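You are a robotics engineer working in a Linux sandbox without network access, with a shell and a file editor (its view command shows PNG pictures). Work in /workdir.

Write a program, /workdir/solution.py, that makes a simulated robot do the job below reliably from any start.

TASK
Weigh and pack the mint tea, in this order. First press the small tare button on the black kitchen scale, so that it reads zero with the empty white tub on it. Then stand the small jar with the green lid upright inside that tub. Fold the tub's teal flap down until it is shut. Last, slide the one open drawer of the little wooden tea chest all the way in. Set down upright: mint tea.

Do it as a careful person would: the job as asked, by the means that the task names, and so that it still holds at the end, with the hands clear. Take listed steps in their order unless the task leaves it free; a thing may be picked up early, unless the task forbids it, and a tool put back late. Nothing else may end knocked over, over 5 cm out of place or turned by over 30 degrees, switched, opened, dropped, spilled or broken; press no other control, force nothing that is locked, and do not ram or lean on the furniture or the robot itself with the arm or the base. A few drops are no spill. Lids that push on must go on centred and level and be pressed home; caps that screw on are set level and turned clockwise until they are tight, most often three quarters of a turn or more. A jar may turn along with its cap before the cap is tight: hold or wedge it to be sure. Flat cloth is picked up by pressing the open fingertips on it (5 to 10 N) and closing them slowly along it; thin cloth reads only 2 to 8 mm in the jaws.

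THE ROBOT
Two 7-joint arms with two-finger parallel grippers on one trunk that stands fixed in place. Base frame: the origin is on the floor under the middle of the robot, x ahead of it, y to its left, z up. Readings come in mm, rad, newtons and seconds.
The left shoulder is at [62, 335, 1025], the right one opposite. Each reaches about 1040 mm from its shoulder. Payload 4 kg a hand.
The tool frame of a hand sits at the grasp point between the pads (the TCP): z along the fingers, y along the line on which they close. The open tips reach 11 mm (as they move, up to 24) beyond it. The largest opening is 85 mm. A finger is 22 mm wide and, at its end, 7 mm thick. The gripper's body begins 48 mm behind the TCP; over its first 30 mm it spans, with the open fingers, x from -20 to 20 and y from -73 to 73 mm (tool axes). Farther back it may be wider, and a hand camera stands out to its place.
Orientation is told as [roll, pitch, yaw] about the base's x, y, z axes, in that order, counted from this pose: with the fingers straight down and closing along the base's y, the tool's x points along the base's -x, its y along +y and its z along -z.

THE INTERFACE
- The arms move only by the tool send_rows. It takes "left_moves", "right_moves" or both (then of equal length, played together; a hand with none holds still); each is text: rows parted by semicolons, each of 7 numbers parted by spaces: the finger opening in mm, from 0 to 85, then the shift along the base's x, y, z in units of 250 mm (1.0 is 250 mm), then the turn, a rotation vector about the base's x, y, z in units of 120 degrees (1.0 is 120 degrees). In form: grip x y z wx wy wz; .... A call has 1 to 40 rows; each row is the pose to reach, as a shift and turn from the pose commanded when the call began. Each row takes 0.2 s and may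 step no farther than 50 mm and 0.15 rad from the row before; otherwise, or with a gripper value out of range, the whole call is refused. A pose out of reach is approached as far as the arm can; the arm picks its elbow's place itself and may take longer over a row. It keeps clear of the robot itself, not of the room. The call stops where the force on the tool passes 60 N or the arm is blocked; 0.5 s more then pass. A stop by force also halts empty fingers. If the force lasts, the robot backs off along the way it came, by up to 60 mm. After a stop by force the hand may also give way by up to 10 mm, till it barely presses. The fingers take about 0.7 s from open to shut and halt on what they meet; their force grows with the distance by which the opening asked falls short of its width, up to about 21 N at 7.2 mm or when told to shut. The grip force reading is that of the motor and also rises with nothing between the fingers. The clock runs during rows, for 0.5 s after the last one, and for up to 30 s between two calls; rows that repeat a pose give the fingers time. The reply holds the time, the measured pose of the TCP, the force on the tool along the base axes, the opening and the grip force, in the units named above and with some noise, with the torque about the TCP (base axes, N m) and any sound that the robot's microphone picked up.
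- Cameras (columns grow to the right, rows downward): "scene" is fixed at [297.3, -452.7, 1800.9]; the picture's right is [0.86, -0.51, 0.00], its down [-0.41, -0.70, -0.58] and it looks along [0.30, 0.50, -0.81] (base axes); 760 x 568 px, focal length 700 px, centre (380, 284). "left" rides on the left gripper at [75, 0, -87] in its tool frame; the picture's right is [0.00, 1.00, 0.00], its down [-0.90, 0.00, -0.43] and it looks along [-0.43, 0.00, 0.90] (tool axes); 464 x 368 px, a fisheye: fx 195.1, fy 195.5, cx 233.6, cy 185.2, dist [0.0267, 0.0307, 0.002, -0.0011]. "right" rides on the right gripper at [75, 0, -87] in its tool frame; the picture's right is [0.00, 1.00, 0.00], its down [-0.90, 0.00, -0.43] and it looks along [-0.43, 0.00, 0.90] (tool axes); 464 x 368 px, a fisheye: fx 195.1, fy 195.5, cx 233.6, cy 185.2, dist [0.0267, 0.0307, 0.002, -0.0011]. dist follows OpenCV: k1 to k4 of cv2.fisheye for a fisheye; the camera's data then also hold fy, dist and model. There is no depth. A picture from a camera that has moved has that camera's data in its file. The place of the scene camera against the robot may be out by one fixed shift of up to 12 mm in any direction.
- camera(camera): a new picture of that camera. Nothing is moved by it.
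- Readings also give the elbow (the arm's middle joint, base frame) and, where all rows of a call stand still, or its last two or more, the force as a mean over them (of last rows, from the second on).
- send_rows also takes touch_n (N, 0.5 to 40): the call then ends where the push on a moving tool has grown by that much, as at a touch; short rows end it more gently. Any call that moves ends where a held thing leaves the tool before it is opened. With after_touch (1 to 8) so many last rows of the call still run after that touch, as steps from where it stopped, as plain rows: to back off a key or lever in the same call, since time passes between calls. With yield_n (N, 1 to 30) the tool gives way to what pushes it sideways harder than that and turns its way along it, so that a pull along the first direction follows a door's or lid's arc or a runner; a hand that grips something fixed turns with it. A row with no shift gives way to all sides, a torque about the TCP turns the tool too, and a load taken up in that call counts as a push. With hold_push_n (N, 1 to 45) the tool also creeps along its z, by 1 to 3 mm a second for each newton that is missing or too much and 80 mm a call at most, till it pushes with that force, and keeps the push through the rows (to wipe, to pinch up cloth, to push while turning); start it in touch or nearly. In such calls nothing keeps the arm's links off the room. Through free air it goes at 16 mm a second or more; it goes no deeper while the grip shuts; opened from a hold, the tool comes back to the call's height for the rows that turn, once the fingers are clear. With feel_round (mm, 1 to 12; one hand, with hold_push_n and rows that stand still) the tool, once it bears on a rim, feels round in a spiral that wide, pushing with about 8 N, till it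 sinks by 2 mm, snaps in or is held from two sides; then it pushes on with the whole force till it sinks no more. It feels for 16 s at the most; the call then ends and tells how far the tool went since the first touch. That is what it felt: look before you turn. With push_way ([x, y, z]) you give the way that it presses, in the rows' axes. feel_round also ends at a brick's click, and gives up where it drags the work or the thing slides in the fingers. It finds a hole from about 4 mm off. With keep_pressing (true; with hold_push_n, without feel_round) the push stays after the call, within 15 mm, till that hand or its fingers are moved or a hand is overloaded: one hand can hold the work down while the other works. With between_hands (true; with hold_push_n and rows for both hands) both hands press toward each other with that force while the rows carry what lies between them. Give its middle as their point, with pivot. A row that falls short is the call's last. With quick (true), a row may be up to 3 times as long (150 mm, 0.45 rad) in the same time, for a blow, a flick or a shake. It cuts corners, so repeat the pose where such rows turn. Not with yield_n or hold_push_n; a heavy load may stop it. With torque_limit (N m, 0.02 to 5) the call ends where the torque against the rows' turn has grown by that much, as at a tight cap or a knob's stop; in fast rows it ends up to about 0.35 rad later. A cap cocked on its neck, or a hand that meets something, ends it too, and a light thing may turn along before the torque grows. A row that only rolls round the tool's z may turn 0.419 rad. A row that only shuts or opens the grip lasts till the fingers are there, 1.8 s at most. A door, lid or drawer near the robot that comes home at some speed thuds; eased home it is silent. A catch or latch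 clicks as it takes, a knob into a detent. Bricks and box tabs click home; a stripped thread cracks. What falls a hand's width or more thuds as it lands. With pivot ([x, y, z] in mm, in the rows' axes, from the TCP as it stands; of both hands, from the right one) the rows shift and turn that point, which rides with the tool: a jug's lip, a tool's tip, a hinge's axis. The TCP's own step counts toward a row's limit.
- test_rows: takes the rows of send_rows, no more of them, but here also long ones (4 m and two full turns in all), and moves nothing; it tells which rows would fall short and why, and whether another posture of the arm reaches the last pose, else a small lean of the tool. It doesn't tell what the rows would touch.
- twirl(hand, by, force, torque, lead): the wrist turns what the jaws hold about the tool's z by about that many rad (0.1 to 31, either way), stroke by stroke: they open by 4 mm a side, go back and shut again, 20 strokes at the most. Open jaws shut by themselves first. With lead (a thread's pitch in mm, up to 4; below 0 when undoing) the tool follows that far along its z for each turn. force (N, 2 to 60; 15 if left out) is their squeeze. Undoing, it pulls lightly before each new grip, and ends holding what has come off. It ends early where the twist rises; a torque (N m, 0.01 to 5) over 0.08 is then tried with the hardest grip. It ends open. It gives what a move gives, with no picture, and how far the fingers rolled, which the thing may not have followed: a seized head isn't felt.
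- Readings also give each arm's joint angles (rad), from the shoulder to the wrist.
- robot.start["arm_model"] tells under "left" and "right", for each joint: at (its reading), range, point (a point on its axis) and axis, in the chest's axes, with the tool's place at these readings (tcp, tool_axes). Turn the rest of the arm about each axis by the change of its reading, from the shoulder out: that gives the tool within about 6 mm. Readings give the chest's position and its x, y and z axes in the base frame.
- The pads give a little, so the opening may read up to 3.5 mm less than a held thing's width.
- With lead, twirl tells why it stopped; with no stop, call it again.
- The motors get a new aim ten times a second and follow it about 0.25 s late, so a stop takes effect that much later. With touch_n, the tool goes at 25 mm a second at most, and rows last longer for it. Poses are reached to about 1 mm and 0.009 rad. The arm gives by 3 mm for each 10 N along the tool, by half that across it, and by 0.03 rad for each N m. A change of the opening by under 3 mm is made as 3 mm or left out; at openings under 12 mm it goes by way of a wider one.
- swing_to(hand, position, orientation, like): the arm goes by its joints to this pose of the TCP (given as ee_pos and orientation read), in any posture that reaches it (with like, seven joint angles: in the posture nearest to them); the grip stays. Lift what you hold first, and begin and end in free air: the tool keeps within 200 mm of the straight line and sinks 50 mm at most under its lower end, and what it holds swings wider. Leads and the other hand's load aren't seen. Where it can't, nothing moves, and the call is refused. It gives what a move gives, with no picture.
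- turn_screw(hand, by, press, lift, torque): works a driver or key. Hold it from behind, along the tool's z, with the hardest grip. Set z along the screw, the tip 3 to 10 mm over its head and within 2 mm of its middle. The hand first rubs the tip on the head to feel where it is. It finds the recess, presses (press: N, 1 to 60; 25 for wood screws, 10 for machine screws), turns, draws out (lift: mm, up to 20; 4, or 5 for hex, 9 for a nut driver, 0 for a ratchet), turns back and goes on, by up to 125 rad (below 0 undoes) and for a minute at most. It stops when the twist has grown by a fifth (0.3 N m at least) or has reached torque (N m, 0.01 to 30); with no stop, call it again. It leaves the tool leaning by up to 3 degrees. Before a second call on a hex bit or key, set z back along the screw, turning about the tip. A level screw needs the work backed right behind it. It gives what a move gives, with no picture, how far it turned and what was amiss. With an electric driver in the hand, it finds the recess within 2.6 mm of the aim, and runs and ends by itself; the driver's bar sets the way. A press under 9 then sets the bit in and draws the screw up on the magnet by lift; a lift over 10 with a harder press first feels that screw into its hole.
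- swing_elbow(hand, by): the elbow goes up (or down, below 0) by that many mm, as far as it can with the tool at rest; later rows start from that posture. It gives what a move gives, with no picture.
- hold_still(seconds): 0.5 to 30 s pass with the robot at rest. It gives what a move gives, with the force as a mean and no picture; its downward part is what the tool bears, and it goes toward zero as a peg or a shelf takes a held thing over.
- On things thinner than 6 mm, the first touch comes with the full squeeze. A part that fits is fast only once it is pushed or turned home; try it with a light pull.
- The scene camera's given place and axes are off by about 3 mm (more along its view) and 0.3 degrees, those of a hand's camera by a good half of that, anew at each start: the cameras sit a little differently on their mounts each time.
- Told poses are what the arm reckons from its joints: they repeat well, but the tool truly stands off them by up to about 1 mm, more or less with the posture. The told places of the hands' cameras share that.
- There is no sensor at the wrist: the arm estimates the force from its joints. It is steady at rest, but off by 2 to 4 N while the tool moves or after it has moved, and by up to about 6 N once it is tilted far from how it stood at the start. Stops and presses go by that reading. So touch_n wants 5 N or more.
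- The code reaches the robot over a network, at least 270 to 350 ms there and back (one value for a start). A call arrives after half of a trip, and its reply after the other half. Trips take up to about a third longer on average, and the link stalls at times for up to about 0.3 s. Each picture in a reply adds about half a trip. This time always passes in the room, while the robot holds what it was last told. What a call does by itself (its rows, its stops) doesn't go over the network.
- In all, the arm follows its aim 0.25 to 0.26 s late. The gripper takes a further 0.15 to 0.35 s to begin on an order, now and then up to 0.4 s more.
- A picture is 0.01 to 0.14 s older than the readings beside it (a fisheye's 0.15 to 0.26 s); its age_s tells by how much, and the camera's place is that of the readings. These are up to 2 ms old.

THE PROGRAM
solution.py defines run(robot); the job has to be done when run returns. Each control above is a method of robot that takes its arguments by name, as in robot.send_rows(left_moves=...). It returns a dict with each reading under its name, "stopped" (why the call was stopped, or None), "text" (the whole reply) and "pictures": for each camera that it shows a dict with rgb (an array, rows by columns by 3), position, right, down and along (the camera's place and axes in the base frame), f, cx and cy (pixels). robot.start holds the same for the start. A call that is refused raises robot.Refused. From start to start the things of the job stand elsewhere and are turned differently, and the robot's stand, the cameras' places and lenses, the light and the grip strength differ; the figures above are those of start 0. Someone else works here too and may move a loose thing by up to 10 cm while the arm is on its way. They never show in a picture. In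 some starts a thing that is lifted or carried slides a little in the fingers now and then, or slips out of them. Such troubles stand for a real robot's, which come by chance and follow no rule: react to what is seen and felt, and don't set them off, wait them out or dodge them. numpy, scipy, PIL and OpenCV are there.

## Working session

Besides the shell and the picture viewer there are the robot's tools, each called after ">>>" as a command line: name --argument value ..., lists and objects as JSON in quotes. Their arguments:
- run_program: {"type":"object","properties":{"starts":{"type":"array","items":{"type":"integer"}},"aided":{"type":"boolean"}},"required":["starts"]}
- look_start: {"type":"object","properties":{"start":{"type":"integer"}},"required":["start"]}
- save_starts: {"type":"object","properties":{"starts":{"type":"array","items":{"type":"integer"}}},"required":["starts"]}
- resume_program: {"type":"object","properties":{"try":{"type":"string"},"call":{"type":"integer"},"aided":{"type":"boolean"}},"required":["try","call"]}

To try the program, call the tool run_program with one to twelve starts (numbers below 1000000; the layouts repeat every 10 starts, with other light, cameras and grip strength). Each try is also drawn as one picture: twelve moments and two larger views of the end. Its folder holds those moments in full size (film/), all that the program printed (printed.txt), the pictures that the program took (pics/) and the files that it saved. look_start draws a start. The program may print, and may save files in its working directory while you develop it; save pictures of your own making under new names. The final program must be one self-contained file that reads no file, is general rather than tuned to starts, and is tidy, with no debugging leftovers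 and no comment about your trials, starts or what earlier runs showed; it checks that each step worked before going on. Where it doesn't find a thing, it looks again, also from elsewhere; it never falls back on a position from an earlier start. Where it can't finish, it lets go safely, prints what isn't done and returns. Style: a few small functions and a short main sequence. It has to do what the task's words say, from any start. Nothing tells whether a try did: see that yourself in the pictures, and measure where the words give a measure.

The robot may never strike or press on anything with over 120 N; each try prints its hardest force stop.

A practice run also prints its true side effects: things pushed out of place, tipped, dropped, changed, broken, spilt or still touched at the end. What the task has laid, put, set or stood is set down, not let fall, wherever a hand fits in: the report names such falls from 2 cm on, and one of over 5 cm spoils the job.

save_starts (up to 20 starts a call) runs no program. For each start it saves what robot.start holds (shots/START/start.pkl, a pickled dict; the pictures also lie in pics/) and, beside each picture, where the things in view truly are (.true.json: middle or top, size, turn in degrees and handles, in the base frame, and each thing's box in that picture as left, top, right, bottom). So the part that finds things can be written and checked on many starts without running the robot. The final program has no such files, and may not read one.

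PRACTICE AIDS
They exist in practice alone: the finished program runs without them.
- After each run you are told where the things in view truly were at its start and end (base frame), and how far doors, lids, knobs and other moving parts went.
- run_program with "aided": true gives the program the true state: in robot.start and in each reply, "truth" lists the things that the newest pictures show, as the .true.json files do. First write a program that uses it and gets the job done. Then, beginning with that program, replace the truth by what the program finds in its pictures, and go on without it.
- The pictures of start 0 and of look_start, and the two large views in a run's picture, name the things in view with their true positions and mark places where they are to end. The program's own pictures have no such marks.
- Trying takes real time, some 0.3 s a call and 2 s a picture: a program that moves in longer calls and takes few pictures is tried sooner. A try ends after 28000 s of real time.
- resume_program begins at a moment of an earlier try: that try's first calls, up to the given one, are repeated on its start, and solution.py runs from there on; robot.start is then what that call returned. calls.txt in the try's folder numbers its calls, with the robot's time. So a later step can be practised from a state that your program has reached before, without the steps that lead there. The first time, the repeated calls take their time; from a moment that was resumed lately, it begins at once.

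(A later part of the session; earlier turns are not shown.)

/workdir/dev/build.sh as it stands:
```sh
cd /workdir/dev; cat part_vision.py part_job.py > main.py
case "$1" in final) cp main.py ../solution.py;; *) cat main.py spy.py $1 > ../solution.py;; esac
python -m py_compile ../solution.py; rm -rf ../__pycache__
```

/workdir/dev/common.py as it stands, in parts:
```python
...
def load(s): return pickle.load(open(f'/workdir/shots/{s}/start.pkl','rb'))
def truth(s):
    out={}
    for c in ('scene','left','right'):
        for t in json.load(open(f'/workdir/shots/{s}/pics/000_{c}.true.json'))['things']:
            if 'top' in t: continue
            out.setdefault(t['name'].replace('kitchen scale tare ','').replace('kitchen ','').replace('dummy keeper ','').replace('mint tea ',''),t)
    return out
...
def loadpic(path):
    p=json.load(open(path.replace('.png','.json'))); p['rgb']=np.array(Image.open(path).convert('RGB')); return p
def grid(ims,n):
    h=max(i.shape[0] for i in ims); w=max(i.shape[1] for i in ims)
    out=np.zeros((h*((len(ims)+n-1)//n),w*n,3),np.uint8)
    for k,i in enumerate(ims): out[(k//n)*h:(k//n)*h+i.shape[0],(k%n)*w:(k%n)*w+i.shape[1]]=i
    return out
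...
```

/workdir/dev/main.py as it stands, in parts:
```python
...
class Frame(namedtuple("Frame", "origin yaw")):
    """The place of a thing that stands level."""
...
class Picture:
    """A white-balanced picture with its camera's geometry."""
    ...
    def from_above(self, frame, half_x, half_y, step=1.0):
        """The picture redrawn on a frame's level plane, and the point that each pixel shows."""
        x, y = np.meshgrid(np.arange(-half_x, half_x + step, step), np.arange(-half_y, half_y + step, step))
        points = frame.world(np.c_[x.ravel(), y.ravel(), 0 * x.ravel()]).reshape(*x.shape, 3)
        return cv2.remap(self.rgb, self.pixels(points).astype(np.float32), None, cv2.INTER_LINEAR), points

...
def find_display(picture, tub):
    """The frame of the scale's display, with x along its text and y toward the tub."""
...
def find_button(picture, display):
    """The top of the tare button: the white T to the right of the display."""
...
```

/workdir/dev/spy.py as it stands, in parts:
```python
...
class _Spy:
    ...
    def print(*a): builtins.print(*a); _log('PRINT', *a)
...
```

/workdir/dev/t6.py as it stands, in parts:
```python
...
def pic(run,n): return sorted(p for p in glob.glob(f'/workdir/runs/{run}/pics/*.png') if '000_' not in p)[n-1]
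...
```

```bash
cd /workdir/dev; cat part_job.py
```

```text
# ---------------------------------------------------------------- the arms


class Pose(namedtuple("Pose", "at heading tilt roll", defaults=[0])):
    """A hand's pose: its fingers lean from straight down by tilt, toward heading; roll lifts the left one."""

    @property
    def rotation(self):
        return turn("ZXY", [self.heading, self.roll, -self.tilt]) * turn("x", 180)

    def moved(self, by):
        return self._replace(at=self.at + by)

    def level(self, z):
        return self.moved((z - self.at[2]) * UP)

    def with_tip(self, tip):
        """The pose that has this point of the tool where this pose has its TCP."""
        return self.moved(-self.rotation.apply(tip))


class Arm:
    def __init__(self, robot, side):
        self.robot, self.side, self.sign = robot, side, 1 if side == "left" else -1
        self.shoulder = np.add(robot.start["arm_model"][side]["point"][1], robot.start["chest position"])
        self.grip = WIDE
        self.clicked = False
        # Headings run on without wrapping, from how the wrist is wound, so that no turn meets its stop.
        at, wound = np.array(robot.start[f"{side}_ee_pos"]), np.degrees(robot.start[f"{side}_joint angles"][6])
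        self.pose = Pose(at, bearing(at - self.shoulder) - self.sign * wound, 0)
        self.read(robot.start)

    def read(self, reply):
        self.gap = reply[f"{self.side}_finger_gap"]
        self.force = np.array(reply[f"{self.side}_wrist_force"])
        self.clicked |= "click" in reply["text"]
        rotation = Rotation.from_euler("xyz", reply[f"{self.side}_orientation"]) * turn("z", 180)
        yaw, roll, pitch = rotation.as_euler("ZXY", degrees=True)
        heading = self.pose.heading + wrap(yaw - self.pose.heading)
        self.pose = Pose(np.array(reply[f"{self.side}_ee_pos"]), heading, -pitch, roll)

    def wrist(self, pose):
        return pose.at - pose.rotation.apply([0, 0, WRIST]) - self.shoulder

    def reaches(self, pose):
        return np.linalg.norm(self.wrist(pose)) <= REACH

    def within_reach(self, pose):
        """The pose, drawn level toward the shoulder as far as is needed."""
        wrist = self.wrist(pose)
        allowed = np.sqrt(max(REACH**2 - wrist[2]**2, 0))
        return pose.moved(wrist * [1, 1, 0] * min(allowed / np.linalg.norm(wrist[:2]) - 1, 0))

    def up_to(self, z):
        """Poses that go straight to a height, then face forward, since the wrist cannot lean backward."""
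        above = self.pose.level(z)
        return above, above._replace(heading=np.clip(above.heading, -80, 80))

    def way(self, poses, step):
        """Poses at most a step apart, from the first of these through the others."""
        way = []
        for a, b in zip(poses, poses[1:]):
            turned = np.abs(np.subtract(b[1:], a[1:])).sum()
            count = int(np.ceil(max(1, np.linalg.norm(b.at - a.at) / step, turned / 4.2)))
            way += [Pose(*(p + (q - p) * (k + 1) / count for p, q in zip(a, b))) for k in range(count)]
        return [self.within_reach(pose) for pose in way]

    def send(self, *poses, step, grip=None, **options):
        """Move through the poses in rows of this length; tells whether the arm was stopped short."""
        self.grip = self.grip if grip is None else grip
        way = self.way([self.pose, *poses], step)
        for part in (way[first:first + 40] for first in range(0, len(way), 40)):
            rows = [[self.grip, *(pose.at - self.pose.at) / 250,
                     *(pose.rotation * self.pose.rotation.inv()).as_rotvec(degrees=True) / 120] for pose in part]
            text = "; ".join(" ".join(f"{value:.5f}" for value in row) for row in rows)
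            reply = self.robot.send_rows(**{f"{self.side}_moves": text}, **options)
            self.read(reply)
            if reply["stopped"] or apart(self.pose.at, part[-1].at) > 20:
                return True
        return False

    def move(self, *poses, step=30, grip=None):
        """Move through free air."""
        if self.send(*poses, step=step, grip=grip):
            raise Failed(f"the {self.side} arm was stopped on its way")

    def feel(self, pose, force=6, step=2):
        """Move slowly till the hand touches something; tells whether it did."""
        return self.send(pose, step=step, touch_n=force)

    def press(self, pose, most):
        """Press down near a pose, harder and harder till there is a click; tells whether there was one."""
        self.clicked = False
        if self.feel(pose.moved(-20 * UP)):
            for _ in range(25):
                if self.clicked or self.force[2] > most:
                    break
                self.send(self.pose.moved(-2 * UP), step=1)
        return self.clicked

        self.send(self.pose, step=1, grip=opening)

    def wait(self, seconds):
        self.read(self.robot.hold_still(seconds=seconds))

    def look(self):
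        return photo(self.robot, self.side)


# ---------------------------------------------------------------- keeping clear


@lru_cache
def hand_points(gap):
    """Points all over the hand at this opening, in the tool's frame."""
    tip, pad = np.sqrt(57.5**2 - (gap / 2 - 5.5)**2) - 33, gap / 2
    finger = [((-11, 11), (pad, pad + 7), (tip - 22, tip)),
              ((-11, 11), (pad, pad + 13), (tip - 38, tip - 22)),
              ((-19.5, 19.5), (pad + 2, pad + 14), (tip - 51, tip - 39)),
              ((-13.5, 13.5), (pad + 14, pad + 31), (tip - 57, tip - 43))]
    other_finger = [(x, np.negative(y), z) for x, y, z in finger]
    body = [((-20, 20), (-68, 68), (-90, -48)), ((-42, 42), (-42, 42), (-200, -80)),
            ((-66, -40), (-26, 26), (-127, -83))]
    cameras = [((55, 100), (-22, 22), (-120, -78)), ((40, 88), (-46, 46), (-180, -135))]
    return np.array([point for box in finger + other_finger + body + cameras
                     for point in product(*(np.linspace(a, b, min(6, 2 + int(abs(b - a) / 7))) for a, b in box))])


def clearance(points, boxes):
    """The least distance of the points from the boxes (frame, low corner, high corner); below 0 inside."""
    least = np.inf
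    for frame, low, high in boxes:
        local = frame.local(points)
        outside = np.maximum(low - local, local - high)
        least = min(least, np.min(np.linalg.norm(np.maximum(outside, 0), axis=1) + np.minimum(outside.max(1), 0)))
    return least


def tub_boxes(tub, flap_open=True):
    walls = [((-55, -42.5, 0), (-52, 42.5, 60)), ((52, -42.5, 0), (55, 42.5, 60)),
             ((-55, -42.5, 0), (55, -39.5, 60)), ((-55, 39.5, 0), (55, 42.5, 60))]
    flap = [((-56, 43, 60), (56, 55, 95)), ((-56, 51, 90), (56, 65, 130)), ((-56, 60, 125), (56, 73, 160))]
    return [(tub, *box) for box in (walls + flap if flap_open else [((-56, -55, 0), (56, 45, 65))])]


def chest_boxes(chest, knobs):
    boxes = [((-10, -158, 0), (190, 158, 185))]
    for colour, out in knobs.items():
        y, z = KNOBS[colour]
        if out > 10:
            boxes += [((-out - 9, y - 9, 0), (0, y + 9, z + 9)), ((-out + 10, y - 49, 0), (0, y + 49, z + 50))]
    return [(chest, *box) for box in boxes]


def clutter_boxes(picture, worktop):
    """Room for the coloured jars and cups that stand about."""
    return [(Frame(blob.middle, 0), (-28, -28, -60), (28, 28, 35)) for colour in ("orange", "purple", "yellow")
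            for blob in picture.blobs(colour, worktop + 60, 35, 110) if apart(blob.middle, picture.eye) < 300]


def swept(way, gap):
    """The points that the hand passes on a way, and those that a jar in it passes."""
    ring = turn("z", np.arange(0, 360, 20)).apply([JAR_WIDTH / 2, 0, 0])
    jar = np.vstack([ring - depth * UP for depth in (15, 35, JAR_HEIGHT + 2)])
    return (np.vstack([pose.at + pose.rotation.apply(hand_points(gap)) for pose in way]),
            np.vstack([pose.at + jar for pose in way]))


def plan_hold(arm, points, tilt, gap, boxes, enough):
    """The best pose at this tilt to take or leave the jar at one of the points, as (score, clearance, pose)."""
    plans = [(-np.inf, -np.inf, None)]
    for (rank, at), heading in product(enumerate(points), range(-120, 121, 10)):
        pose = Pose(at, heading, tilt)
        if arm.reaches(pose.moved(25 * UP)):
            hand, _ = swept([pose] + arm.way([pose, pose.moved(100 * UP)], 20), gap)
            room = clearance(hand, boxes)
            plans.append((20 * min(room / enough, 1) - abs(heading) / 30 - 2 * rank, room, pose))
    return max(plans, key=lambda plan: plan[0])


def plan_carry(arm, take, leave, tub, boxes):
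    """Poses that bring the jar from over one pose to over another: as low as can be, round the flap or over it."""
    round_flap = tub.world([[-90, 145, 0], [-140, 85, 0], [-125, 0, 0]])
    lowest = tub.origin[2] + 135
    plans = []
    for rise, count in product((0, 30, 60, 90, 120), range(4)):
        bends = [take._replace(at=point) for point in round_flap[3 - count:]]
        poses = [pose.level(lowest + rise) for pose in (take, *bends, leave)]
        way = [pose for pose in arm.way([take, *poses, leave], 15) if pose.at[2] > lowest - 1]
        room = clearance(np.vstack(swept(way, JAR_WIDTH)), boxes)
        plans.append((min(room, 13) - rise / 25 - count / 4, poses))
    return max(plans, key=lambda plan: plan[0])[1]


def plan_transfer(arms, lid, goals, boxes):
    """The arm and the poses to take the jar with its lid at one point and leave it at a goal, or None.

    Both poses have the same tilt, so that the jar stays upright. A deep, upright grip is preferred.
    """
    plans = []
    for arm, tilt, depth in product(arms, range(20, 50, 5), (-2, 3)):
        take, take_room, take_pose = plan_hold(arm, [lid - depth * UP], tilt, READY, boxes, 18)
        if take_room > 4:
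            leave, leave_room, leave_pose = plan_hold(arm, goals - depth * UP, tilt, LOOSE, boxes, 7)
            if leave_room > -1:
                plans.append((take + leave + depth / 2 - tilt / 8, arm, take_pose, leave_pose))
    return max(plans, key=lambda plan: plan[0])[1:] if plans else None


def plan_push(arms, points, headings, tilts, boxes):
    """The arm, heading and tilt with which shut fingertips best reach all these points."""
    hand = hand_points(0)
    hand = hand[hand[:, 2] < -20]
    plans = []
    for arm, (rank, heading), tilt in product(arms, enumerate(headings), tilts):
        poses = [Pose(point, wrap(heading), tilt).with_tip(FINGERTIP) for point in points]
        if all(arm.reaches(pose.moved(10 * UP)) for pose in poses) and abs(poses[0].heading) <= 120:
            room = min(clearance(pose.at + pose.rotation.apply(hand), boxes) for pose in poses)
            far = apart(points[0], arm.shoulder)
            plans.append((min(room, 20) - tilt / 5 - rank / 2 - far / 200, arm, poses[0].heading, tilt))
    if not plans:
        raise Failed("it is out of reach")
    return max(plans, key=lambda plan: plan[0])[1:]


# ---------------------------------------------------------------- the job


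class Job:
    """The two arms, where the things were last seen, and the steps. Each step may be tried anew."""

    def __init__(self, robot):
        self.robot = robot
        self.arms = self.left, self.right = Arm(robot, "left"), Arm(robot, "right")
        self.high = min(arm.pose.at[2] for arm in self.arms)
        self.tub = self.flap = self.display = self.chest = self.knobs = self.jar = self.taken_at = None

    @property
    def worktop(self):
        return self.tub.origin[2] - SCALE_HEIGHT

    def boxes(self):
        scale = (self.display, (-85, -24, -SCALE_HEIGHT), (85, 196, 0))
        return tub_boxes(self.tub) + chest_boxes(self.chest, self.knobs) + [scale]

    def in_tub(self, point):
        return np.all(abs(self.tub.local(point)[:2]) < [50, 38])

    def tub_goals(self):
        """Where the lid's top may end: in the tub's middle, or a little toward the hinge."""
        return self.tub.world([[0, y, TUB_FLOOR + JAR_HEIGHT] for y in (0, 6)])

    def standing_at(self, point):
        """Where the lid's top is when the jar stands at this spot: in the tub, on the scale or on the worktop."""
        base = SCALE_HEIGHT + TUB_FLOOR if self.in_tub(point) else SCALE_HEIGHT if on_scale(self.display, point) else 0
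        return np.array([*point[:2], self.worktop + base + JAR_HEIGHT])

    # Getting about and looking

    def rest(self, arm):
        pose = Pose(np.array([380, 520 if arm is self.left else -350, self.high]), 0, 25)
        if np.linalg.norm(arm.pose.at - pose.at) > 20:
            arm.move(*arm.up_to(self.high), pose)

    def travel(self, arm, pose, grip=None):
        """Go up, over everything and down to a pose, with the other arm out of the way."""
        self.rest(self.right if arm is self.left else self.left)
        arm.move(arm.pose.level(self.high), pose.level(self.high), pose, grip=grip)

    def look_down(self, at):
        """A picture from above a point, or from as near as an arm gets."""
        arm = self.right if apart(at, self.right.shoulder) < 880 else self.left
        self.travel(arm, Pose(at, bearing(at - arm.shoulder) / 2, 32).level(self.high))
        if arm.gap < WIDE - 5:
            arm.set_grip(WIDE)
        return arm.look()

    def overviews(self):
        """Sets of pictures of the whole worktop, each set from other places."""
        for left_y, right_y, heading in ((400, -150, 20), (170, -380, 15), (560, 80, 5)):
            places = [(self.left, left_y), (self.right, right_y)]
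            for arm, y in sorted(places, key=lambda place: -place[0].sign * place[1]):
                arm.move(*arm.up_to(self.high), Pose(np.array([440, y, self.high]), -arm.sign * heading, 42))
            yield [self.right.look(), self.left.look(), photo(self.robot, "scene")]

    def tub_views(self):
        """Pictures from above, each from another place, in which the tub is found anew."""
        for offset in TUB_VIEWS:
            picture = self.look_down(self.tub.origin + offset)
            found = find_tub([picture], self.tub.origin[2], [self.tub.yaw], (FLAP_OPEN, 50, 0))
            if found:
                self.tub, self.flap = found
                self.display = find_display(picture, self.tub) or self.display
                yield picture
        raise Failed("the tub on the scale is not to be seen")

    def green_spots(self, pictures):
        """Green patches of the jar's size, nearest to the work first."""
        work = (self.tub.origin + self.chest.origin) / 2 if self.jar is None else self.jar
        spots = [blob.middle for picture in pictures for blob in picture.blobs("green", self.worktop + 45, 32, 80)]
        return sorted((spot for spot in spots if apart(spot, work) < 550), key=lambda spot: apart(spot, work))

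    def jar_spots(self):
        """Places to look for the jar: where it was, then wherever something green shows."""
        if self.jar is not None:
            yield self.jar
        for pictures in self.overviews():
            spots = self.green_spots(pictures)
            yield from [spot for k, spot in enumerate(spots) if all(apart(spot, s) > 70 for s in spots[:k])][:2]

    def see_jar(self):
        """Find the standing jar from above; gives the boxes of what stands round it."""
        for spot in self.jar_spots():
            picture = self.look_down(spot)
            lid = find_lid(picture, self.standing_at(spot), 160)
            if lid is not None:
                self.jar = self.standing_at(lid)
                self.note_chest([picture])
                return self.boxes() + clutter_boxes(picture, self.worktop)
        raise Failed("no upright jar is to be seen")

    def note_chest(self, pictures):
        """Take the chest's place from pictures that show its open drawer or all its knobs; tells whether they do."""
        found = find_chest(pictures, self.worktop)
        if found and (len(found[1]) == len(KNOBS) or max(found[1].values()) > 2 * DRAWER_SHUT):
            self.chest, self.knobs = found
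            return True
        return False

    def see_chest(self):
        """Find the chest anew from close by; gives the colour of the knob that stands out most."""
        for side, heading in ((20, -15), (100, -30), (-60, 0)):
            self.travel(self.left, Pose(self.chest.world([-200, side, 140]), self.chest.yaw + heading, 52), grip=WIDE)
            if self.note_chest([self.left.look()]):
                return max(self.knobs, key=self.knobs.get)
        raise Failed("the chest's knobs are not to be seen")

    # Handling the jar

    def take_jar(self, arm, pose):
        """Grip the jar, looking again on the way down in case it has been moved."""
        self.travel(arm, pose.moved(70 * UP), grip=READY)
        lid = find_lid(arm.look(), self.jar, 15)
        if lid is None:
            raise Failed("the jar is not where it was")
        pose = pose._replace(at=np.array([*lid[:2], pose.at[2]]))
        arm.move(pose.moved(35 * UP), step=12)
        if arm.feel(pose, force=8, step=5) or find_lid(arm.look(), self.standing_at(lid), 8) is None:
            raise Failed("the jar is not between the fingers")
        self.taken_at = arm, pose
        arm.set_grip(0)
        self.check_hold(arm)

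    def check_hold(self, arm):
        if arm.gap < JAR_WIDTH - 4:
            arm.wait(1)
        if arm.gap < 2 * LID_RADIUS - 6:
            self.jar, self.taken_at = arm.pose.at, None
            raise Failed("the jar is not in the fingers")

    def carry(self, arm, *poses):
        stopped = arm.send(*poses, step=20)
        self.check_hold(arm)
        if stopped:
            raise Failed("the arm was stopped with the jar in hand")

    def lower_jar(self, arm, pose):
        """Feel the jar down to a pose; tells whether it came to stand at about that height."""
        touched = arm.feel(pose.moved(25 * UP), step=5) or arm.feel(pose.moved(-12 * UP))
        self.check_hold(arm)
        return touched and arm.pose.at[2] < pose.at[2] + 25

    def let_go(self, arm):
        self.jar, self.taken_at = arm.pose.at, None
        arm.set_grip(LOOSE)
        arm.move(arm.pose.moved(60 * UP), step=12)

    def stand_jar(self, arm, pose):
        """Carry the held jar to a pose on the worktop and leave it standing there."""
        self.carry(arm, *plan_carry(arm, arm.pose, pose, self.tub, self.boxes()), pose.moved(40 * UP))
        self.lower_jar(arm, pose)
        self.let_go(arm)

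    def put_back(self):
        """Stand a jar that is still in the hand where it was taken from."""
        if self.taken_at:
            self.stand_jar(*self.taken_at)

    def bring_nearer(self, boxes):
        """Stand the jar on a free spot between the things, from where a hand can get it into the tub."""
        corner = self.display.origin
        spots = [self.standing_at(corner + a * (self.jar - corner) + b * (self.chest.origin - corner))
                 for a, b in product(np.arange(0.1, 0.9, 0.1), repeat=2) if a + b < 1]
        spots.sort(key=lambda spot: apart(spot, corner) / 3 - min(clearance([spot - 40 * UP], boxes), 110))
        for spot in spots[:4]:
            plan = plan_transfer(self.arms, self.jar, spot[None], boxes)
            if plan and plan_transfer(self.arms, spot, self.tub_goals(), boxes):
                arm, take, leave = plan
                self.take_jar(arm, take)
                return self.stand_jar(arm, leave)
        raise Failed("neither hand can get at the jar")

    def into_tub(self, arm, take, leave, boxes):
        """Take the jar to the tub, aim by what the hand's camera shows there, and stand it inside."""
        way = plan_carry(arm, take, leave, self.tub, boxes)
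        self.take_jar(arm, take)
        self.carry(arm, *way)
        picture = arm.look()
        found = find_tub([picture], self.tub.origin[2], [self.tub.yaw], [self.flap])
        if not found or apart(found[0].origin, self.tub.origin) > 15:
            raise Failed("the tub is not where it was")
        lid = find_lid(picture, arm.pose.at, 25)
        aim = found[0].origin - self.tub.origin - (0 if lid is None else lid - arm.pose.at)
        leave = leave.moved(aim * [1, 1, 0])
        self.carry(arm, leave.moved(68 * UP))
        if not self.lower_jar(arm, leave):
            raise Failed("the jar did not get down to the tub's floor")
        self.let_go(arm)

    # Pushing things shut

    def fold_flap(self):
        """Push the flap over from behind, till it lies on its catch."""
        def behind(angle):
            return flap_points(self.tub, angle, [0, 84 if angle < 60 else 88, 9])

        start = behind(self.flap + 3) + turn("z", self.tub.yaw).apply([0, 22 * (self.flap > 80), 0])
        start[2] = max(start[2], behind(min(self.flap + 3, 90))[2])
        sweep = [start] + [behind(angle) for angle in np.linspace(min(self.flap, 100), 10, 16)]
        headings = [self.tub.yaw + along - side * np.cos(np.radians(along))
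                    for side in (0, 15, -15, 30, -30) for along in (0, 180)]
        arm, *lean = plan_push(self.arms, [start + 30 * UP, sweep[-1]], headings, (50, 55),
                               chest_boxes(self.chest, self.knobs))
        sweep = [Pose(point, *lean).with_tip(FINGERTIP) for point in sweep]
        self.travel(arm, sweep[0].moved(35 * UP), grip=0)
        arm.move(*sweep, step=8)

    def latch_flap(self):
        """Press the flap home over the tub's wall, steeply, so that the tub stays put; tells whether it is home."""
        seat = flap_points(self.tub, 0, [0, 83, 1.5])
        headings = [self.tub.yaw + along + side for side in (0, 15, -15, 30, -30) for along in (0, 180)]
        arm, *lean = plan_push(self.arms, [seat + 15 * UP], headings, range(5, 55, 2), chest_boxes(self.chest, self.knobs))
        seat = Pose(seat, *lean).with_tip(LOWER_EDGE)
        self.travel(arm, seat.moved(30 * UP), grip=0)
        caught = arm.press(seat, most=35) or abs(arm.pose.at[2] - seat.at[2]) < 4
        arm.move(arm.pose.moved(35 * UP), step=5)
        return caught

    def push_drawer(self, colour, force):
        """Push a drawer by its knob till it is felt to stop; tells whether it is seen to be shut."""
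        def knob(out):
            return self.chest.world([-out - KNOB_FACE, *KNOBS[colour]])

        out = self.knobs[colour]
        headings = self.chest.yaw + np.array([0, -15, 15, -30, 30])
        arm, *lean = plan_push(self.arms, [knob(out + 25), knob(out / 2), knob(0)], headings, (50, 55, 60),
                               tub_boxes(self.tub, flap_open=False) + chest_boxes(self.chest, {}))
        start, near, home, back = (Pose(knob(x), *lean).with_tip(UPPER_EDGE) for x in (out + 25, 10, -8, 35))
        self.travel(arm, start, grip=0)
        arm.feel(near, force=20, step=5)
        arm.feel(home, force, step=0.8)
        arm.move(back, step=10)
        arm.move(Pose(knob(100) + 70 * UP, *lean))
        found = find_chest([arm.look()], self.worktop)
        return found and found[1].get(colour, np.inf) < DRAWER_SHUT

    # The steps

    def survey(self):
        for pictures in self.overviews():
            found = find_tub(pictures, USUAL_WORKTOP, range(0, 360, 60), [FLAP_OPEN])
            if found:
                self.tub, self.high = found[0], found[0].origin[2] + HEADROOM
                above = self.look_down(self.tub.origin + TUB_VIEWS[0])
                found = find_tub([above, *pictures[:2]], self.tub.origin[2], [self.tub.yaw], [FLAP_OPEN])
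            if found:
                self.tub, self.high = found[0], found[0].origin[2] + HEADROOM
                if self.note_chest([above, *pictures]):
                    self.jar = next(iter(self.green_spots([above, *pictures])), None)
                    return
        raise Failed("the tub or the chest is not to be seen")

    def tare(self):
        self.display = None
        next(picture for picture in self.tub_views() if self.display)
        button = self.display.world([BUTTON_FROM_DISPLAY, 0, BUTTON_HEIGHT])
        arm, *lean = plan_push(self.arms, [button], (20, 0, 40, -20, 60), range(25, 50, 5), self.boxes())
        self.travel(arm, Pose(button + 70 * UP, *lean).with_tip(LOWER_EDGE), grip=WIDE)
        picture = arm.look()
        self.display = find_display(picture, self.tub)
        seen = self.display and find_button(picture, self.display)
        if seen is None or apart(seen, button) > 15:
            raise Failed("the tare button is not where it was")
        top = Pose(seen, *lean).with_tip(LOWER_EDGE)
        arm.move(top.moved(22 * UP), step=12, grip=0)
        if arm.press(top, most=25):  # the touch tells the heights more closely than the pictures did
            felt = (arm.pose.at[2] + BUTTON_TRAVEL - top.at[2]) * UP
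            self.tub, self.chest = (Frame(origin + felt, yaw) for origin, yaw in (self.tub, self.chest))
            self.display = find_display(picture, self.tub) or self.display
        arm.move(arm.pose.moved(72 * UP))
        for _ in range(2):
            arm.wait(1.5)
            if reads_zero(arm.look(), self.display):
                return
        raise Failed("the scale does not read zero")

    def pack_jar(self):
        for _ in range(3):
            lid = find_lid(next(self.tub_views()), self.tub_goals()[0], 45)
            if lid is not None and self.in_tub(lid):
                return
            boxes = self.see_jar()
            if self.in_tub(self.jar):
                return
            plan = plan_transfer(self.arms, self.jar, self.tub_goals(), boxes)
            if plan:
                self.into_tub(*plan, boxes)
            else:
                self.bring_nearer(boxes)
        raise Failed("the jar does not stand in the tub")

    def shut_flap(self):
        next(self.tub_views())
        if self.flap > FLAP_DOWN:
            self.fold_flap()
            next(self.tub_views())
        caught = self.flap < FLAP_DOWN and self.latch_flap()
        next(self.tub_views())
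        if self.flap > FLAP_DOWN or not caught:
            raise Failed("the flap has not caught")

    def shut_drawer(self):
        for force in (6, 10, 15):
            colour = self.see_chest()
            if self.knobs[colour] < DRAWER_SHUT or self.push_drawer(colour, force):
                return
        raise Failed("the drawer still stands out")

    def withdraw(self):
        for arm in sorted(self.arms, key=lambda arm: arm.pose.at[2]):
            self.rest(arm)

    def attempt(self, step, tries):
        for _ in range(tries):
            try:
                self.put_back()
                step()
                return True
            except (Failed, self.robot.Refused) as trouble:
                print(f"{step.__name__}: {trouble}")
        return False


def run(robot):
    job = Job(robot)
    steps = [("find the things", job.survey, 2), ("tare the scale", job.tare, 4),
             ("stand the jar in the tub", job.pack_jar, 6), ("shut the flap", job.shut_flap, 3),
             ("shut the drawer", job.shut_drawer, 2)]
    while steps and job.attempt(*steps[0][1:]):
        steps.pop(0)
    job.attempt(job.withdraw, 3)
    print("Not done: " + ", ".join(step[0] for step in steps) if steps else "All done.")
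```

```bash
cd /workdir/dev; cat spy.py; cat common.py; cat t6.py; cat mont.py; cat lg.sh; cat x_slip.py; bash lg.sh 034_start200 1 40 170
```

```text
# ======== development only: logs every call
import time as _time
_run = run
class _Spy:
    def __init__(s, robot): s._r, s.start, s.Refused, s.n, s.pics = robot, robot.start, robot.Refused, 0, 0
    def __getattr__(s, name):
        def call(**kw):
            import sys
            f = sys._getframe(1); chain = []
            while f and f.f_code.co_name not in ('attempt', 'run'): chain.append(f.f_code.co_name); f = f.f_back
            r = (_hook(s, name, kw, chain) if '_hook' in globals() else None) or getattr(s._r, name)(**kw); s.n += 1
            side = 'left' if 'left_moves' in kw or kw.get('camera') == 'left' else 'right'
            extra = [l.replace('the force on the tool','f')[:130] for l in r['text'].split('\n') if l.startswith(('heard', 'stopped', 'row')) or 'short' in l]
            T = {t['name'].split()[-1]: t for t in r.get('truth', []) if 'top' not in t and t['name'].startswith(('mint', 'dummy'))}
            tr = ' '.join(f"{k}:{[int(x) for x in t['centre']]}{t.get('now', t.get('tilt'))}" for k, t in T.items()) if name == 'camera' else ''
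            if name == 'camera':
                s.pics += 1; _log(s.n, 'PIC', s.pics, kw['camera'], '<'.join(c for c in chain if c not in ('photo', 'look', 'call')), tr); return r
            h = Rotation.from_euler('xyz', r[side + '_orientation']) * turn('y', 180); e = h.as_euler('xyz', degrees=True)
            _log(s.n, r['time'], '<'.join(c for c in chain if c not in ('send', 'call')), side[0], r[side + '_ee_pos'], f'h{e[2]:.0f} t{-e[1]:.0f}', 'F', r[side + '_wrist_force'], 'M', r[side + '_torque'][0], 'g', r[side + '_finger_gap'], extra or '', tr, 'q', [round(q, 1) for q in r[side + '_joint angles']])
            return r
        return call
def _log(*a): open('log.txt', 'a').write(' '.join(str(x) for x in a).replace(', ', ',') + '\n')
def run(robot):
    global print
    import builtins
    def print(*a): builtins.print(*a); _log('PRINT', *a)
    _run(_Spy(robot))
import numpy as np, pickle, json, cv2
from PIL import Image
def load(s): return pickle.load(open(f'/workdir/shots/{s}/start.pkl','rb'))
def truth(s):
    out={}
    for c in ('scene','left','right'):
        for t in json.load(open(f'/workdir/shots/{s}/pics/000_{c}.true.json'))['things']:
            if 'top' in t: continue
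            out.setdefault(t['name'].replace('kitchen scale tare ','').replace('kitchen ','').replace('dummy keeper ','').replace('mint tea ',''),t)
    return out
def proj(p,P):
    P=np.atleast_2d(P)-np.array(p['position']); q=P@np.array([p['right'],p['down'],p['along']]).T
    if 'dist' in p:
        r=np.hypot(q[:,0],q[:,1]); t=np.arctan2(r,q[:,2]); k=p['dist']
        td=t*(1+k[0]*t**2+k[1]*t**4+k[2]*t**6+k[3]*t**8); s=td/np.maximum(r,1e-9)
        return np.c_[p['cx']+p['f']*s*q[:,0],p['cy']+p['fy']*s*q[:,1]]
    return np.c_[p['cx']+p['f']*q[:,0]/q[:,2],p['cy']+p['f']*q[:,1]/q[:,2]]
def rays(p,uv):
    uv=np.atleast_2d(np.array(uv,float))
    x=(uv[:,0]-p['cx'])/p['f']; y=(uv[:,1]-p['cy'])/p.get('fy',p['f'])
    if 'dist' in p:
        td=np.hypot(x,y); t=td.copy(); k=p['dist']
        for _ in range(30): t=td/(1+k[0]*t**2+k[1]*t**4+k[2]*t**6+k[3]*t**8)
        s=np.sin(t)/np.maximum(td,1e-9); d=np.c_[x*s,y*s,np.cos(t)]
    else:
        d=np.c_[x,y,np.ones(len(x))]; d/=np.linalg.norm(d,axis=1)[:,None]
    return d@np.array([p['right'],p['down'],p['along']])
def onplane(p,uv,val,ax=2):
    d=rays(p,uv); o=np.array(p['position']); return o+d*((val-o[ax])/d[:,ax])[:,None]
def ortho(p,o,u,v,w,h,res=1.0):
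    """picture resampled on the plane o + a*u + b*v"""
    a,b=np.meshgrid(np.arange(0,w,res),np.arange(0,h,res))
    P=np.array(o)+a.reshape(-1,1)*np.array(u)+b.reshape(-1,1)*np.array(v)
    uv=proj(p,P).astype(np.float32).reshape(*a.shape,2)
    return cv2.remap(p['rgb'],uv[...,0],uv[...,1],cv2.INTER_CUBIC)
def loadpic(path):
    p=json.load(open(path.replace('.png','.json'))); p['rgb']=np.array(Image.open(path).convert('RGB')); return p
def grid(ims,n):
    h=max(i.shape[0] for i in ims); w=max(i.shape[1] for i in ims)
    out=np.zeros((h*((len(ims)+n-1)//n),w*n,3),np.uint8)
    for k,i in enumerate(ims): out[(k//n)*h:(k//n)*h+i.shape[0],(k%n)*w:(k%n)*w+i.shape[1]]=i
    return out
import glob,os
def short(n): return n.replace('kitchen scale tare ','').replace('kitchen ','').replace('dummy keeper ','').replace('mint tea ','')
def pictruth(path):
    f=path.replace('.png','.true.json')
    return {short(t['name']):t for t in json.load(open(f))['things'] if 'top' not in t} if os.path.exists(f) else {}
def layout(s):
    T=truth(s%10); b=np.array(T['button']['handles'][0],float)
    return dict(button=b,tub=b+[104,55,-3],jar=np.array(T['jar']['centre'],float)+[0,0,26],knob=np.array(T['drawer']['handles'][0],float))
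def runpics(run):
    for d in sorted(glob.glob(f'/workdir/runs/{run}_start*')):
        yield int(d.split('start')[-1]),sorted(glob.glob(d+'/pics/*.png'))
def balanced(rgb):
    px=rgb.reshape(-1,3)[::7].astype(float); v=px.max(1)
    g=px[(v>np.percentile(v,55))&(v<250)&(np.ptp(px,axis=1)<.3*v)]
    return (rgb*(.7/np.median(g,0))).astype(np.float32)
from common import *
def pic(run,n): return sorted(p for p in glob.glob(f'/workdir/runs/{run}/pics/*.png') if '000_' not in p)[n-1]
if __name__=='__main__':
    ims=[];crops=[]
    for run,n,c in (('017_start104',13,[757,-36,964]),('016_start1',13,[668,55,964]),('016_start2',13,[736,44,986]),('016_start9',13,[570,-59,964]),('016_start9',17,[570,-59,964]),('017_start104',17,[757,-36,964])):
        p=loadpic(pic(run,n)); ims.append(p['rgb']); u,v=proj(p,c)[0].astype(int)
        crops.append(cv2.resize(p['rgb'][max(v-35,0):v+35,max(u-35,0):u+35],(232,232),interpolation=cv2.INTER_CUBIC))
    Image.fromarray(np.vstack([grid(ims,3),grid(crops,6)])).save('/workdir/view/a.png')
import sys,glob
from common import *
d=sys.argv[1]; n=int(sys.argv[2]); ims=[]
for a in sys.argv[3:]:
    f=glob.glob(f'/workdir/runs/{d}*/pics/{int(a):03d}_*.png')[0]
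    im=np.array(Image.open(f).convert('RGB'))
    if im.shape[1]>464: im=cv2.resize(im,(464,347),interpolation=cv2.INTER_AREA)
    cv2.putText(im,a,(4,16),0,.55,(255,255,0),1); ims.append(im)
Image.fromarray(grid(ims,n)).save('/workdir/view/a.png')
# lg.sh RUNDIRPREFIX from to
for d in /workdir/runs/$1*; do awk -v a=$2 -v b=$3 '($1+0>=a && $1+0<=b) || ($1=="PRINT" && on){print; on=1; next} {on=0}' $d/log.txt | sed "s/scale:[^]]*]0//; s/drawer:[^]]*]115.0//; s/  */ /g; s/stopped in row \([0-9]*\) ([a-z]* hand): the force on the tool change/touch\1/; s/move<travel/tr/; s/<pack_jar//; s/<<genexpr>//; s/stopped in row \([0-9]*\) ([a-z]* hand): f changed by as much[^]]*/touch\1/" | cut -c1-${4:-170}; done

_slips = [0]
def _hook(spy, name, kw, chain):
    if name != 'send_rows' or 'carry' not in chain or _slips[0] >= 1: return None
    key = [k for k in kw if k.endswith('_moves')][0]; rows = kw[key].split(';')
    if len(rows) < 8: return None
    _slips[0] += 1
    share = (abs(hash(tuple(spy.start['left_ee_pos']))) % 100) / 100
    n = max(2, int(len(rows) * share))
    r = spy._r.send_rows(**{key: ';'.join(rows[:n])})
    _log('PRINT', 'INJECT', share, r[key[:-6] + '_ee_pos'])
    spy._r.send_rows(**{key: '62 0 0 0 0 0 0'})
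    r = spy._r.send_rows(**{key: '0 0 0 0 0 0 0'})
    r['stopped'] = 'the held thing left the tool'
    return r
1 8.7 move<overviews<survey l [409.9,277.8,1227.1] h-44 t25 F [1.3,-0.3,0.6] M -0.05 g 85.2 q [0.5,-0.1,0.5,1.5,-0.2,1.5,0.8]
2 11.6 move<overviews<survey l [439.8,399.3,1226.9] h-20 t42 F [1.2,-1.3,0.4] M 0.11 g 85.2 q [0.3,-0.3,0.6,1.7,-0.3,1.1,0.8]
3 20.5 move<overviews<survey r [392.5,-162.3,1227.1] h46 t23 F [0.3,0.9,-0.2] M -0.08 g 85.2 q [0.4,-0.1,0.1,1.5,-0.2,1.4,0.5]
4 23.5 move<overviews<survey r [440.0,-149.4,1227.5] h20 t42 F [0.9,-0.2,-1.1] M -0.05 g 85.2 q [0.3,-0.2,-0.2,1.7,0.0,0.9,-0.1]
5 PIC 1 right overviews<survey 
6 PIC 2 left overviews<survey 
7 PIC 3 scene overviews<survey 
8 28.5 move<rest<travel<look_down<survey l [379.9,520.5,1208.8] h-0 t25 F [2.0,0.6,0.9] M -0.27 g 85.2 q [0.1,-0.2,0.7,1.5,-0.1,1.4,0.6]
9 30.9 tr<look_down<survey r [530.7,-217.8,1207.4] h7 t32 F [-0.3,-1.0,-0.6] M 0.08 g 85.2 q [0.2,0.0,-0.1,1.5,0.1,1.1,-0.2]
10 PIC 4 right look_down<survey 
11 33.0 tr<look_down<tub_views<tare r [521.7,-218.2,1205.2] h7 t32 F [1.5,-1.1,-1.0] M 0.21 g 85.2 q [0.2,0.0,-0.1,1.5,0.1,1.1,-0.2]
12 PIC 5 right look_down<tub_views<tare 
13 36.9 tr<tare r [488.2,-234.0,1053.7] h20 t25 F [1.0,0.7,-0.7] M -0.07 g 85.2 q [0.1,0.0,-0.0,1.9,-0.1,0.8,0.2]
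14 PIC 6 right tare 
PRINT tare: the tare button is not where it was
15 40.6 tr<look_down<tub_views<tare r [523.5,-218.6,1205.9] h7 t32 F [1.6,-0.5,-0.8] M 0.18 g 85.2 q [0.2,0.0,-0.1,1.5,0.1,1.1,-0.2]
16 PIC 7 right look_down<tub_views<tare 
17 44.4 tr<tare r [488.5,-233.4,1054.5] h20 t25 F [1.0,0.0,-1.2] M 0.12 g 85.2 q [0.1,0.0,-0.1,1.9,-0.1,0.8,0.2]
18 PIC 8 right tare 
19 46.8 move<tare r [488.7,-234.0,1006.3] h20 t25 F [1.8,-0.1,-1.5] M 0.18 g 0.0 q [0.1,0.1,-0.1,2.0,-0.1,0.6,0.3]
20 50.4 feel<press<tare r [489.5,-234.4,985.6] h20 t25 F [2.6,-0.5,0.4] M 0.16 g 0.0 ['heard: click',"touch14] q [0.1,0.1,-0.1,2.0,-0.1,0.6,0.3]
21 51.8 move<tare r [488.6,-235.2,1057.5] h20 t25 F [1.1,0.3,-2.4] M 0.04 g 0.0 q [0.1,0.0,-0.1,1.9,-0.1,0.8,0.2]
22 54.1 wait<tare r [488.9,-234.5,1057.0] h20 t25 F [1.1,0.2,-2.4] M 0.02 g 0.0 q [0.1,0.0,-0.1,1.9,-0.1,0.8,0.2]
23 PIC 9 right tare 
24 57.6 tr<look_down<tub_views r [523.3,-219.5,1204.6] h7 t32 F [0.8,-2.0,-1.2] M 0.32 g 0.0 q [0.2,0.0,-0.1,1.5,0.1,1.1,-0.2]
25 59.4 set_grip<look_down<tub_views r [523.3,-219.3,1204.8] h7 t32 F [0.8,-2.0,-0.9] M 0.34 g 84.8 q [0.2,0.0,-0.1,1.5,0.1,1.1,-0.2]
26 PIC 10 right look_down<tub_views 
27 63.6 tr<look_down<see_jar r [636.8,97.7,1205.0] h19 t32 F [0.6,-0.4,-1.7] M 0.25 g 84.8 q [0.7,0.7,-0.2,0.4,0.4,1.5,-0.4]
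28 PIC 11 right look_down<see_jar 
29 70.8 tr<take_jar<into_tub r [648.7,139.3,1063.8] h10 t25 F [0.7,-1.6,-1.2] M 0.4 g 68.0 q [0.7,0.9,-0.1,0.5,0.4,1.4,-0.6]
30 PIC 12 right take_jar<into_tub 
31 72.9 move<take_jar<into_tub r [661.1,150.6,1029.9] h10 t25 F [1.0,-0.3,-0.1] M 0.0 g 68.0 q [0.7,1.0,-0.1,0.4,0.4,1.4,-0.6]
32 75.3 feel<take_jar<into_tub r [662.2,152.4,993.3] h10 t25 F [0.8,0.8,-0.4] M 0.08 g 68.0 q [0.7,1.0,-0.1,0.6,0.4,1.3,-0.7]
33 PIC 13 right take_jar<into_tub 
34 77.9 set_grip<take_jar<into_tub r [662.0,151.8,993.9] h10 t25 F [0.6,0.9,-0.2] M -0.02 g 46.8 q [0.7,1.0,-0.1,0.6,0.4,1.2,-0.7]
35 86.7 carry<into_tub r [564.0,-179.4,1093.4] h63 t25 F [-0.5,1.1,-2.7] M -0.09 g 46.4 q [0.0,0.3,-0.1,1.4,-0.4,1.2,1.1]
36 88.3 carry<into_tub r [592.7,-180.9,1092.8] h80 t25 F [-0.5,1.3,-2.8] M -0.2 g 46.4 q [-0.0,0.5,-0.1,1.1,-0.4,1.4,1.4]
37 PIC 14 right into_tub 
38 89.9 carry<into_tub r [590.7,-176.9,1084.3] h80 t25 F [0.0,1.1,-3.3] M -0.07 g 46.4 q [-0.0,0.5,-0.1,1.2,-0.4,1.4,1.4]
39 92.5 feel<lower_jar<into_tub r [591.8,-177.2,1038.8] h80 t25 F [0.6,1.3,-1.1] M -0.19 g 46.4 q [-0.0,0.5,-0.1,1.3,-0.4,1.2,1.4]
40 95.8 feel<lower_jar<into_tub r [591.8,-177.6,1022.9] h80 t25 F [-0.1,0.7,-0.3] M -0.03 g 46.4 ["touch12] q [-0.0,0.5,-0.2,1.3,-0.4,1.2,1.4]
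```

```bash
cd /workdir/dev; cat > t7.py <<'E'
from common import *
from t6 import pic
import main as m
run='034_start200'
P=lambda n: m.Picture(loadpic(pic(run,n)))
tub=m.Frame(np.array([593,-180,958.]),0)
ims=[]
for n in (5,6,7,8):
    p=P(n)
    d=m.find_display(p,tub)
    print(n,d, d and m.find_button(p,d))
    v,_=p.from_above(tub,200,200)
    ims.append(np.clip(v*255,0,255).astype(np.uint8)[::-1])
Image.fromarray(grid(ims,4)).save('/workdir/view/a.png')
E
bash build.sh; python t7.py
```

```text
5 Frame(origin=array([ 489., -179.,  958.]), yaw=np.float64(270.0)) [ 489.5 -233.5  961. ]
6 Frame(origin=array([ 406.5, -100.5,  958. ]), yaw=np.float64(270.0)) [ 412.5 -146.   961. ]
7 Frame(origin=array([ 489.5, -179. ,  958. ]), yaw=np.float64(270.0)) [ 489.5 -233.   961. ]
8 Frame(origin=array([ 488.5, -179.5,  958. ]), yaw=np.float64(270.0)) [ 489.5 -233.5  961. ]
```

View /workdir/view/a.png

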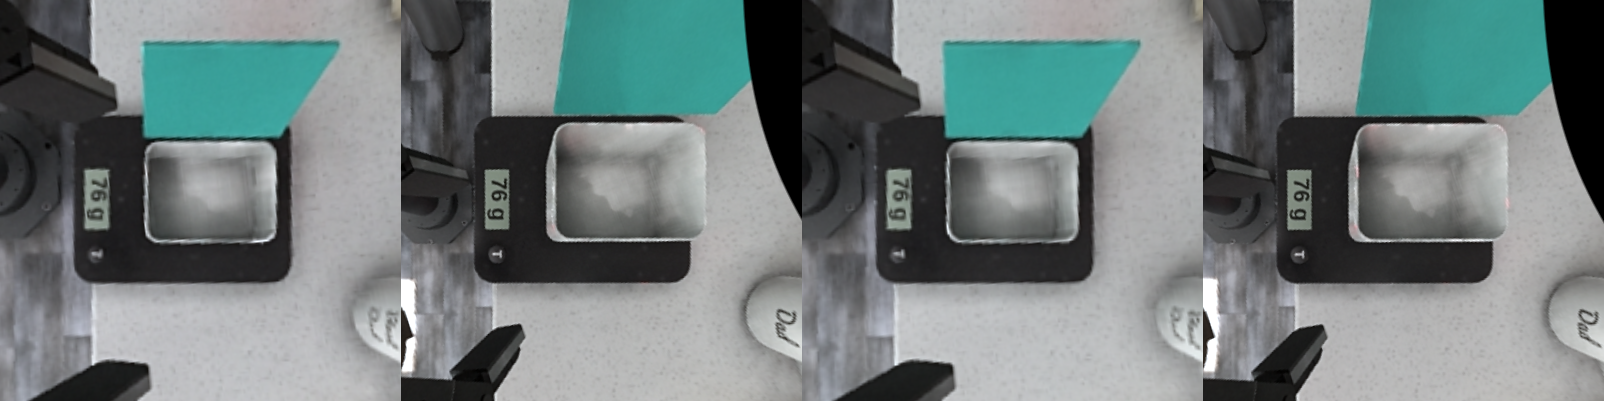

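```bash
cd /workdir/dev; cat t5.py; python t6.py; ls ../runs/016_start1/pics | head -40; cat ../runs/016_start1/pics/013_*.true.json 2>/dev/null | head -c 1500
```

```text
from common import *
import main as M, re, sys
d=glob.glob(f'/workdir/runs/{sys.argv[1]}')[0]; s=int(d.split('start')[-1]); L=layout(s)
pics=sorted(p for p in glob.glob(d+'/pics/*.png') if '000_' not in p)
for l in open(d+'/log.txt'):
    m=re.match(r'\d+ PIC (\d+) (\w+) (\S+)',l)
    if m and m.group(2)!='scene':
        p=M.Picture(loadpic(pics[int(m.group(1))-1])); f=M.find_tub([p],958,[0],(105,0))
        if f:
            D=M.find_display(p,f[0]); b=D and M.find_button(p,D)
            print(m.group(1),m.group(2),m.group(3)[:30],p.eye.round(),(f[0].origin-L['tub']).round(1),round(f[0].yaw,1),round(f[1],1),None if b is None else (b-L['button']).round(1))
000_left.json
000_left.png
000_right.json
000_right.png
000_scene.json
000_scene.png
007_right.json
007_right.png
008_left.json
008_left.png
009_scene.json
009_scene.png
013_right.json
013_right.png
015_right.json
015_right.png
018_right.json
018_right.png
024_right.json
024_right.png
028_right.json
028_right.png
031_right.json
031_right.png
034_right.json
034_right.png
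037_right.json
037_right.png
048_right.json
048_right.png
051_right.json
051_right.png
055_right.json
055_right.png
056_left.json
056_left.png
057_scene.json
057_scene.png
061_right.json
061_right.png
```

View /workdir/view/a.png

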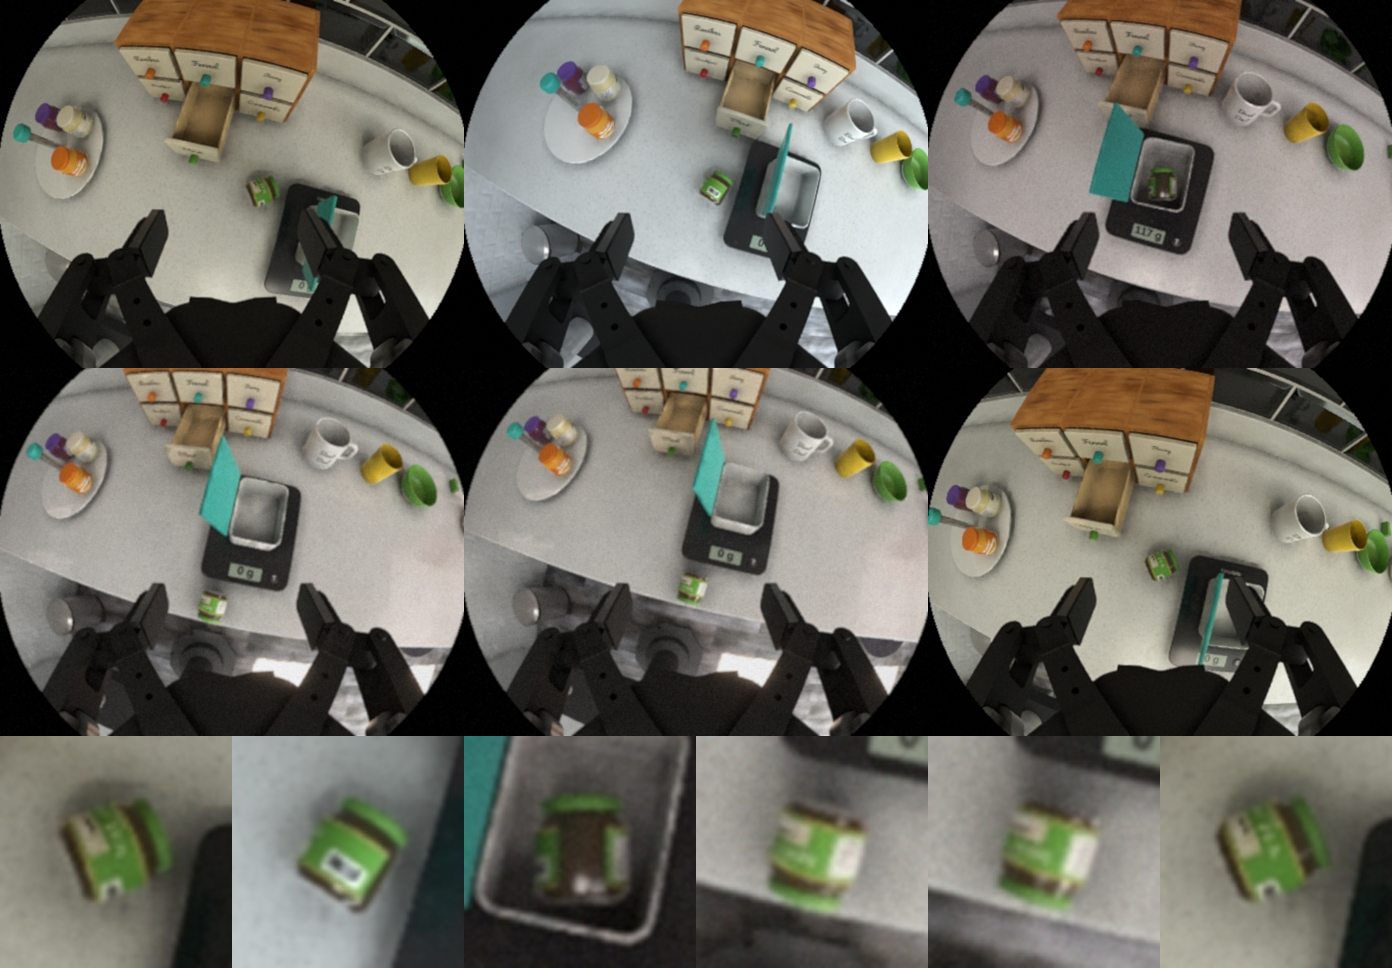

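```bash
cd /workdir/dev; python - <<'E'
from common import *
for s in range(10):
    T=truth(s)
    print(s,{k:[int(x) for x in t['centre'][:2]] for k,t in T.items()}, T['drawer']['handles'])
print(truth(0)['jar'])
import main as m
ims=[]
for s in range(10):
    p=m.Picture(load(s)['pictures']['scene'])
    v,_=p.from_above(m.Frame(np.array([750,100,940.]),-90),550,350,2.5)
    ims.append(np.clip(v*255,0,255).astype(np.uint8)[::-1])
Image.fromarray(grid(ims,4)).save('/workdir/view/a.png')
E
```

```text
0 {'button': [489, -235], 'jar': [662, 151], 'lid': [593, -122], 'drawer': [846, 50], 'tub': [593, -180], 'scale': [575, -180]} [[780.0, 50.0, 971.0]]
1 {'button': [594, -127], 'jar': [766, 144], 'lid': [698, -14], 'drawer': [846, 50]} [[780.0, 50.0, 971.0]]
2 {'button': [644, -9], 'jar': [571, 374], 'lid': [748, 104], 'drawer': [896, 150]} [[830.0, 150.0, 971.0]]
3 {'button': [538, -185], 'jar': [767, 3], 'lid': [642, -72], 'drawer': [846, 100], 'tub': [642, -130], 'scale': [624, -130]} [[780.0, 100.0, 971.0]]
4 {'button': [594, -225], 'jar': [767, 48], 'lid': [698, -112], 'drawer': [846, 100]} [[780.0, 100.0, 971.0]]
5 {'button': [627, -185], 'jar': [544, -51], 'lid': [731, -72], 'drawer': [846, 100]} [[780.0, 100.0, 971.0]]
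6 {'button': [697, -235], 'jar': [566, 130], 'lid': [801, -122], 'drawer': [846, 50]} [[780.0, 50.0, 971.0]]
7 {'button': [511, -185], 'jar': [714, 127], 'lid': [615, -72], 'drawer': [846, 100], 'tub': [615, -130], 'scale': [597, -130]} [[780.0, 100.0, 971.0]]
8 {'button': [512, -185], 'jar': [521, 224], 'lid': [616, -72], 'drawer': [846, 100], 'tub': [616, -130], 'scale': [598, -130]} [[780.0, 100.0, 971.0]]
9 {'button': [644, -162], 'jar': [561, 119], 'lid': [748, -49], 'drawer': [896, 50]} [[830.0, 50.0, 971.0]]
{'name': 'mint tea jar', 'centre': [662.0, 151.0, 966.0], 'size': [48.0, 48.0, 52.0], 'yaw': -62.0, 'tilt': 0, 'foot_top_z': [940.0, 992.0], 'box': [373, 207, 405, 249]}
```

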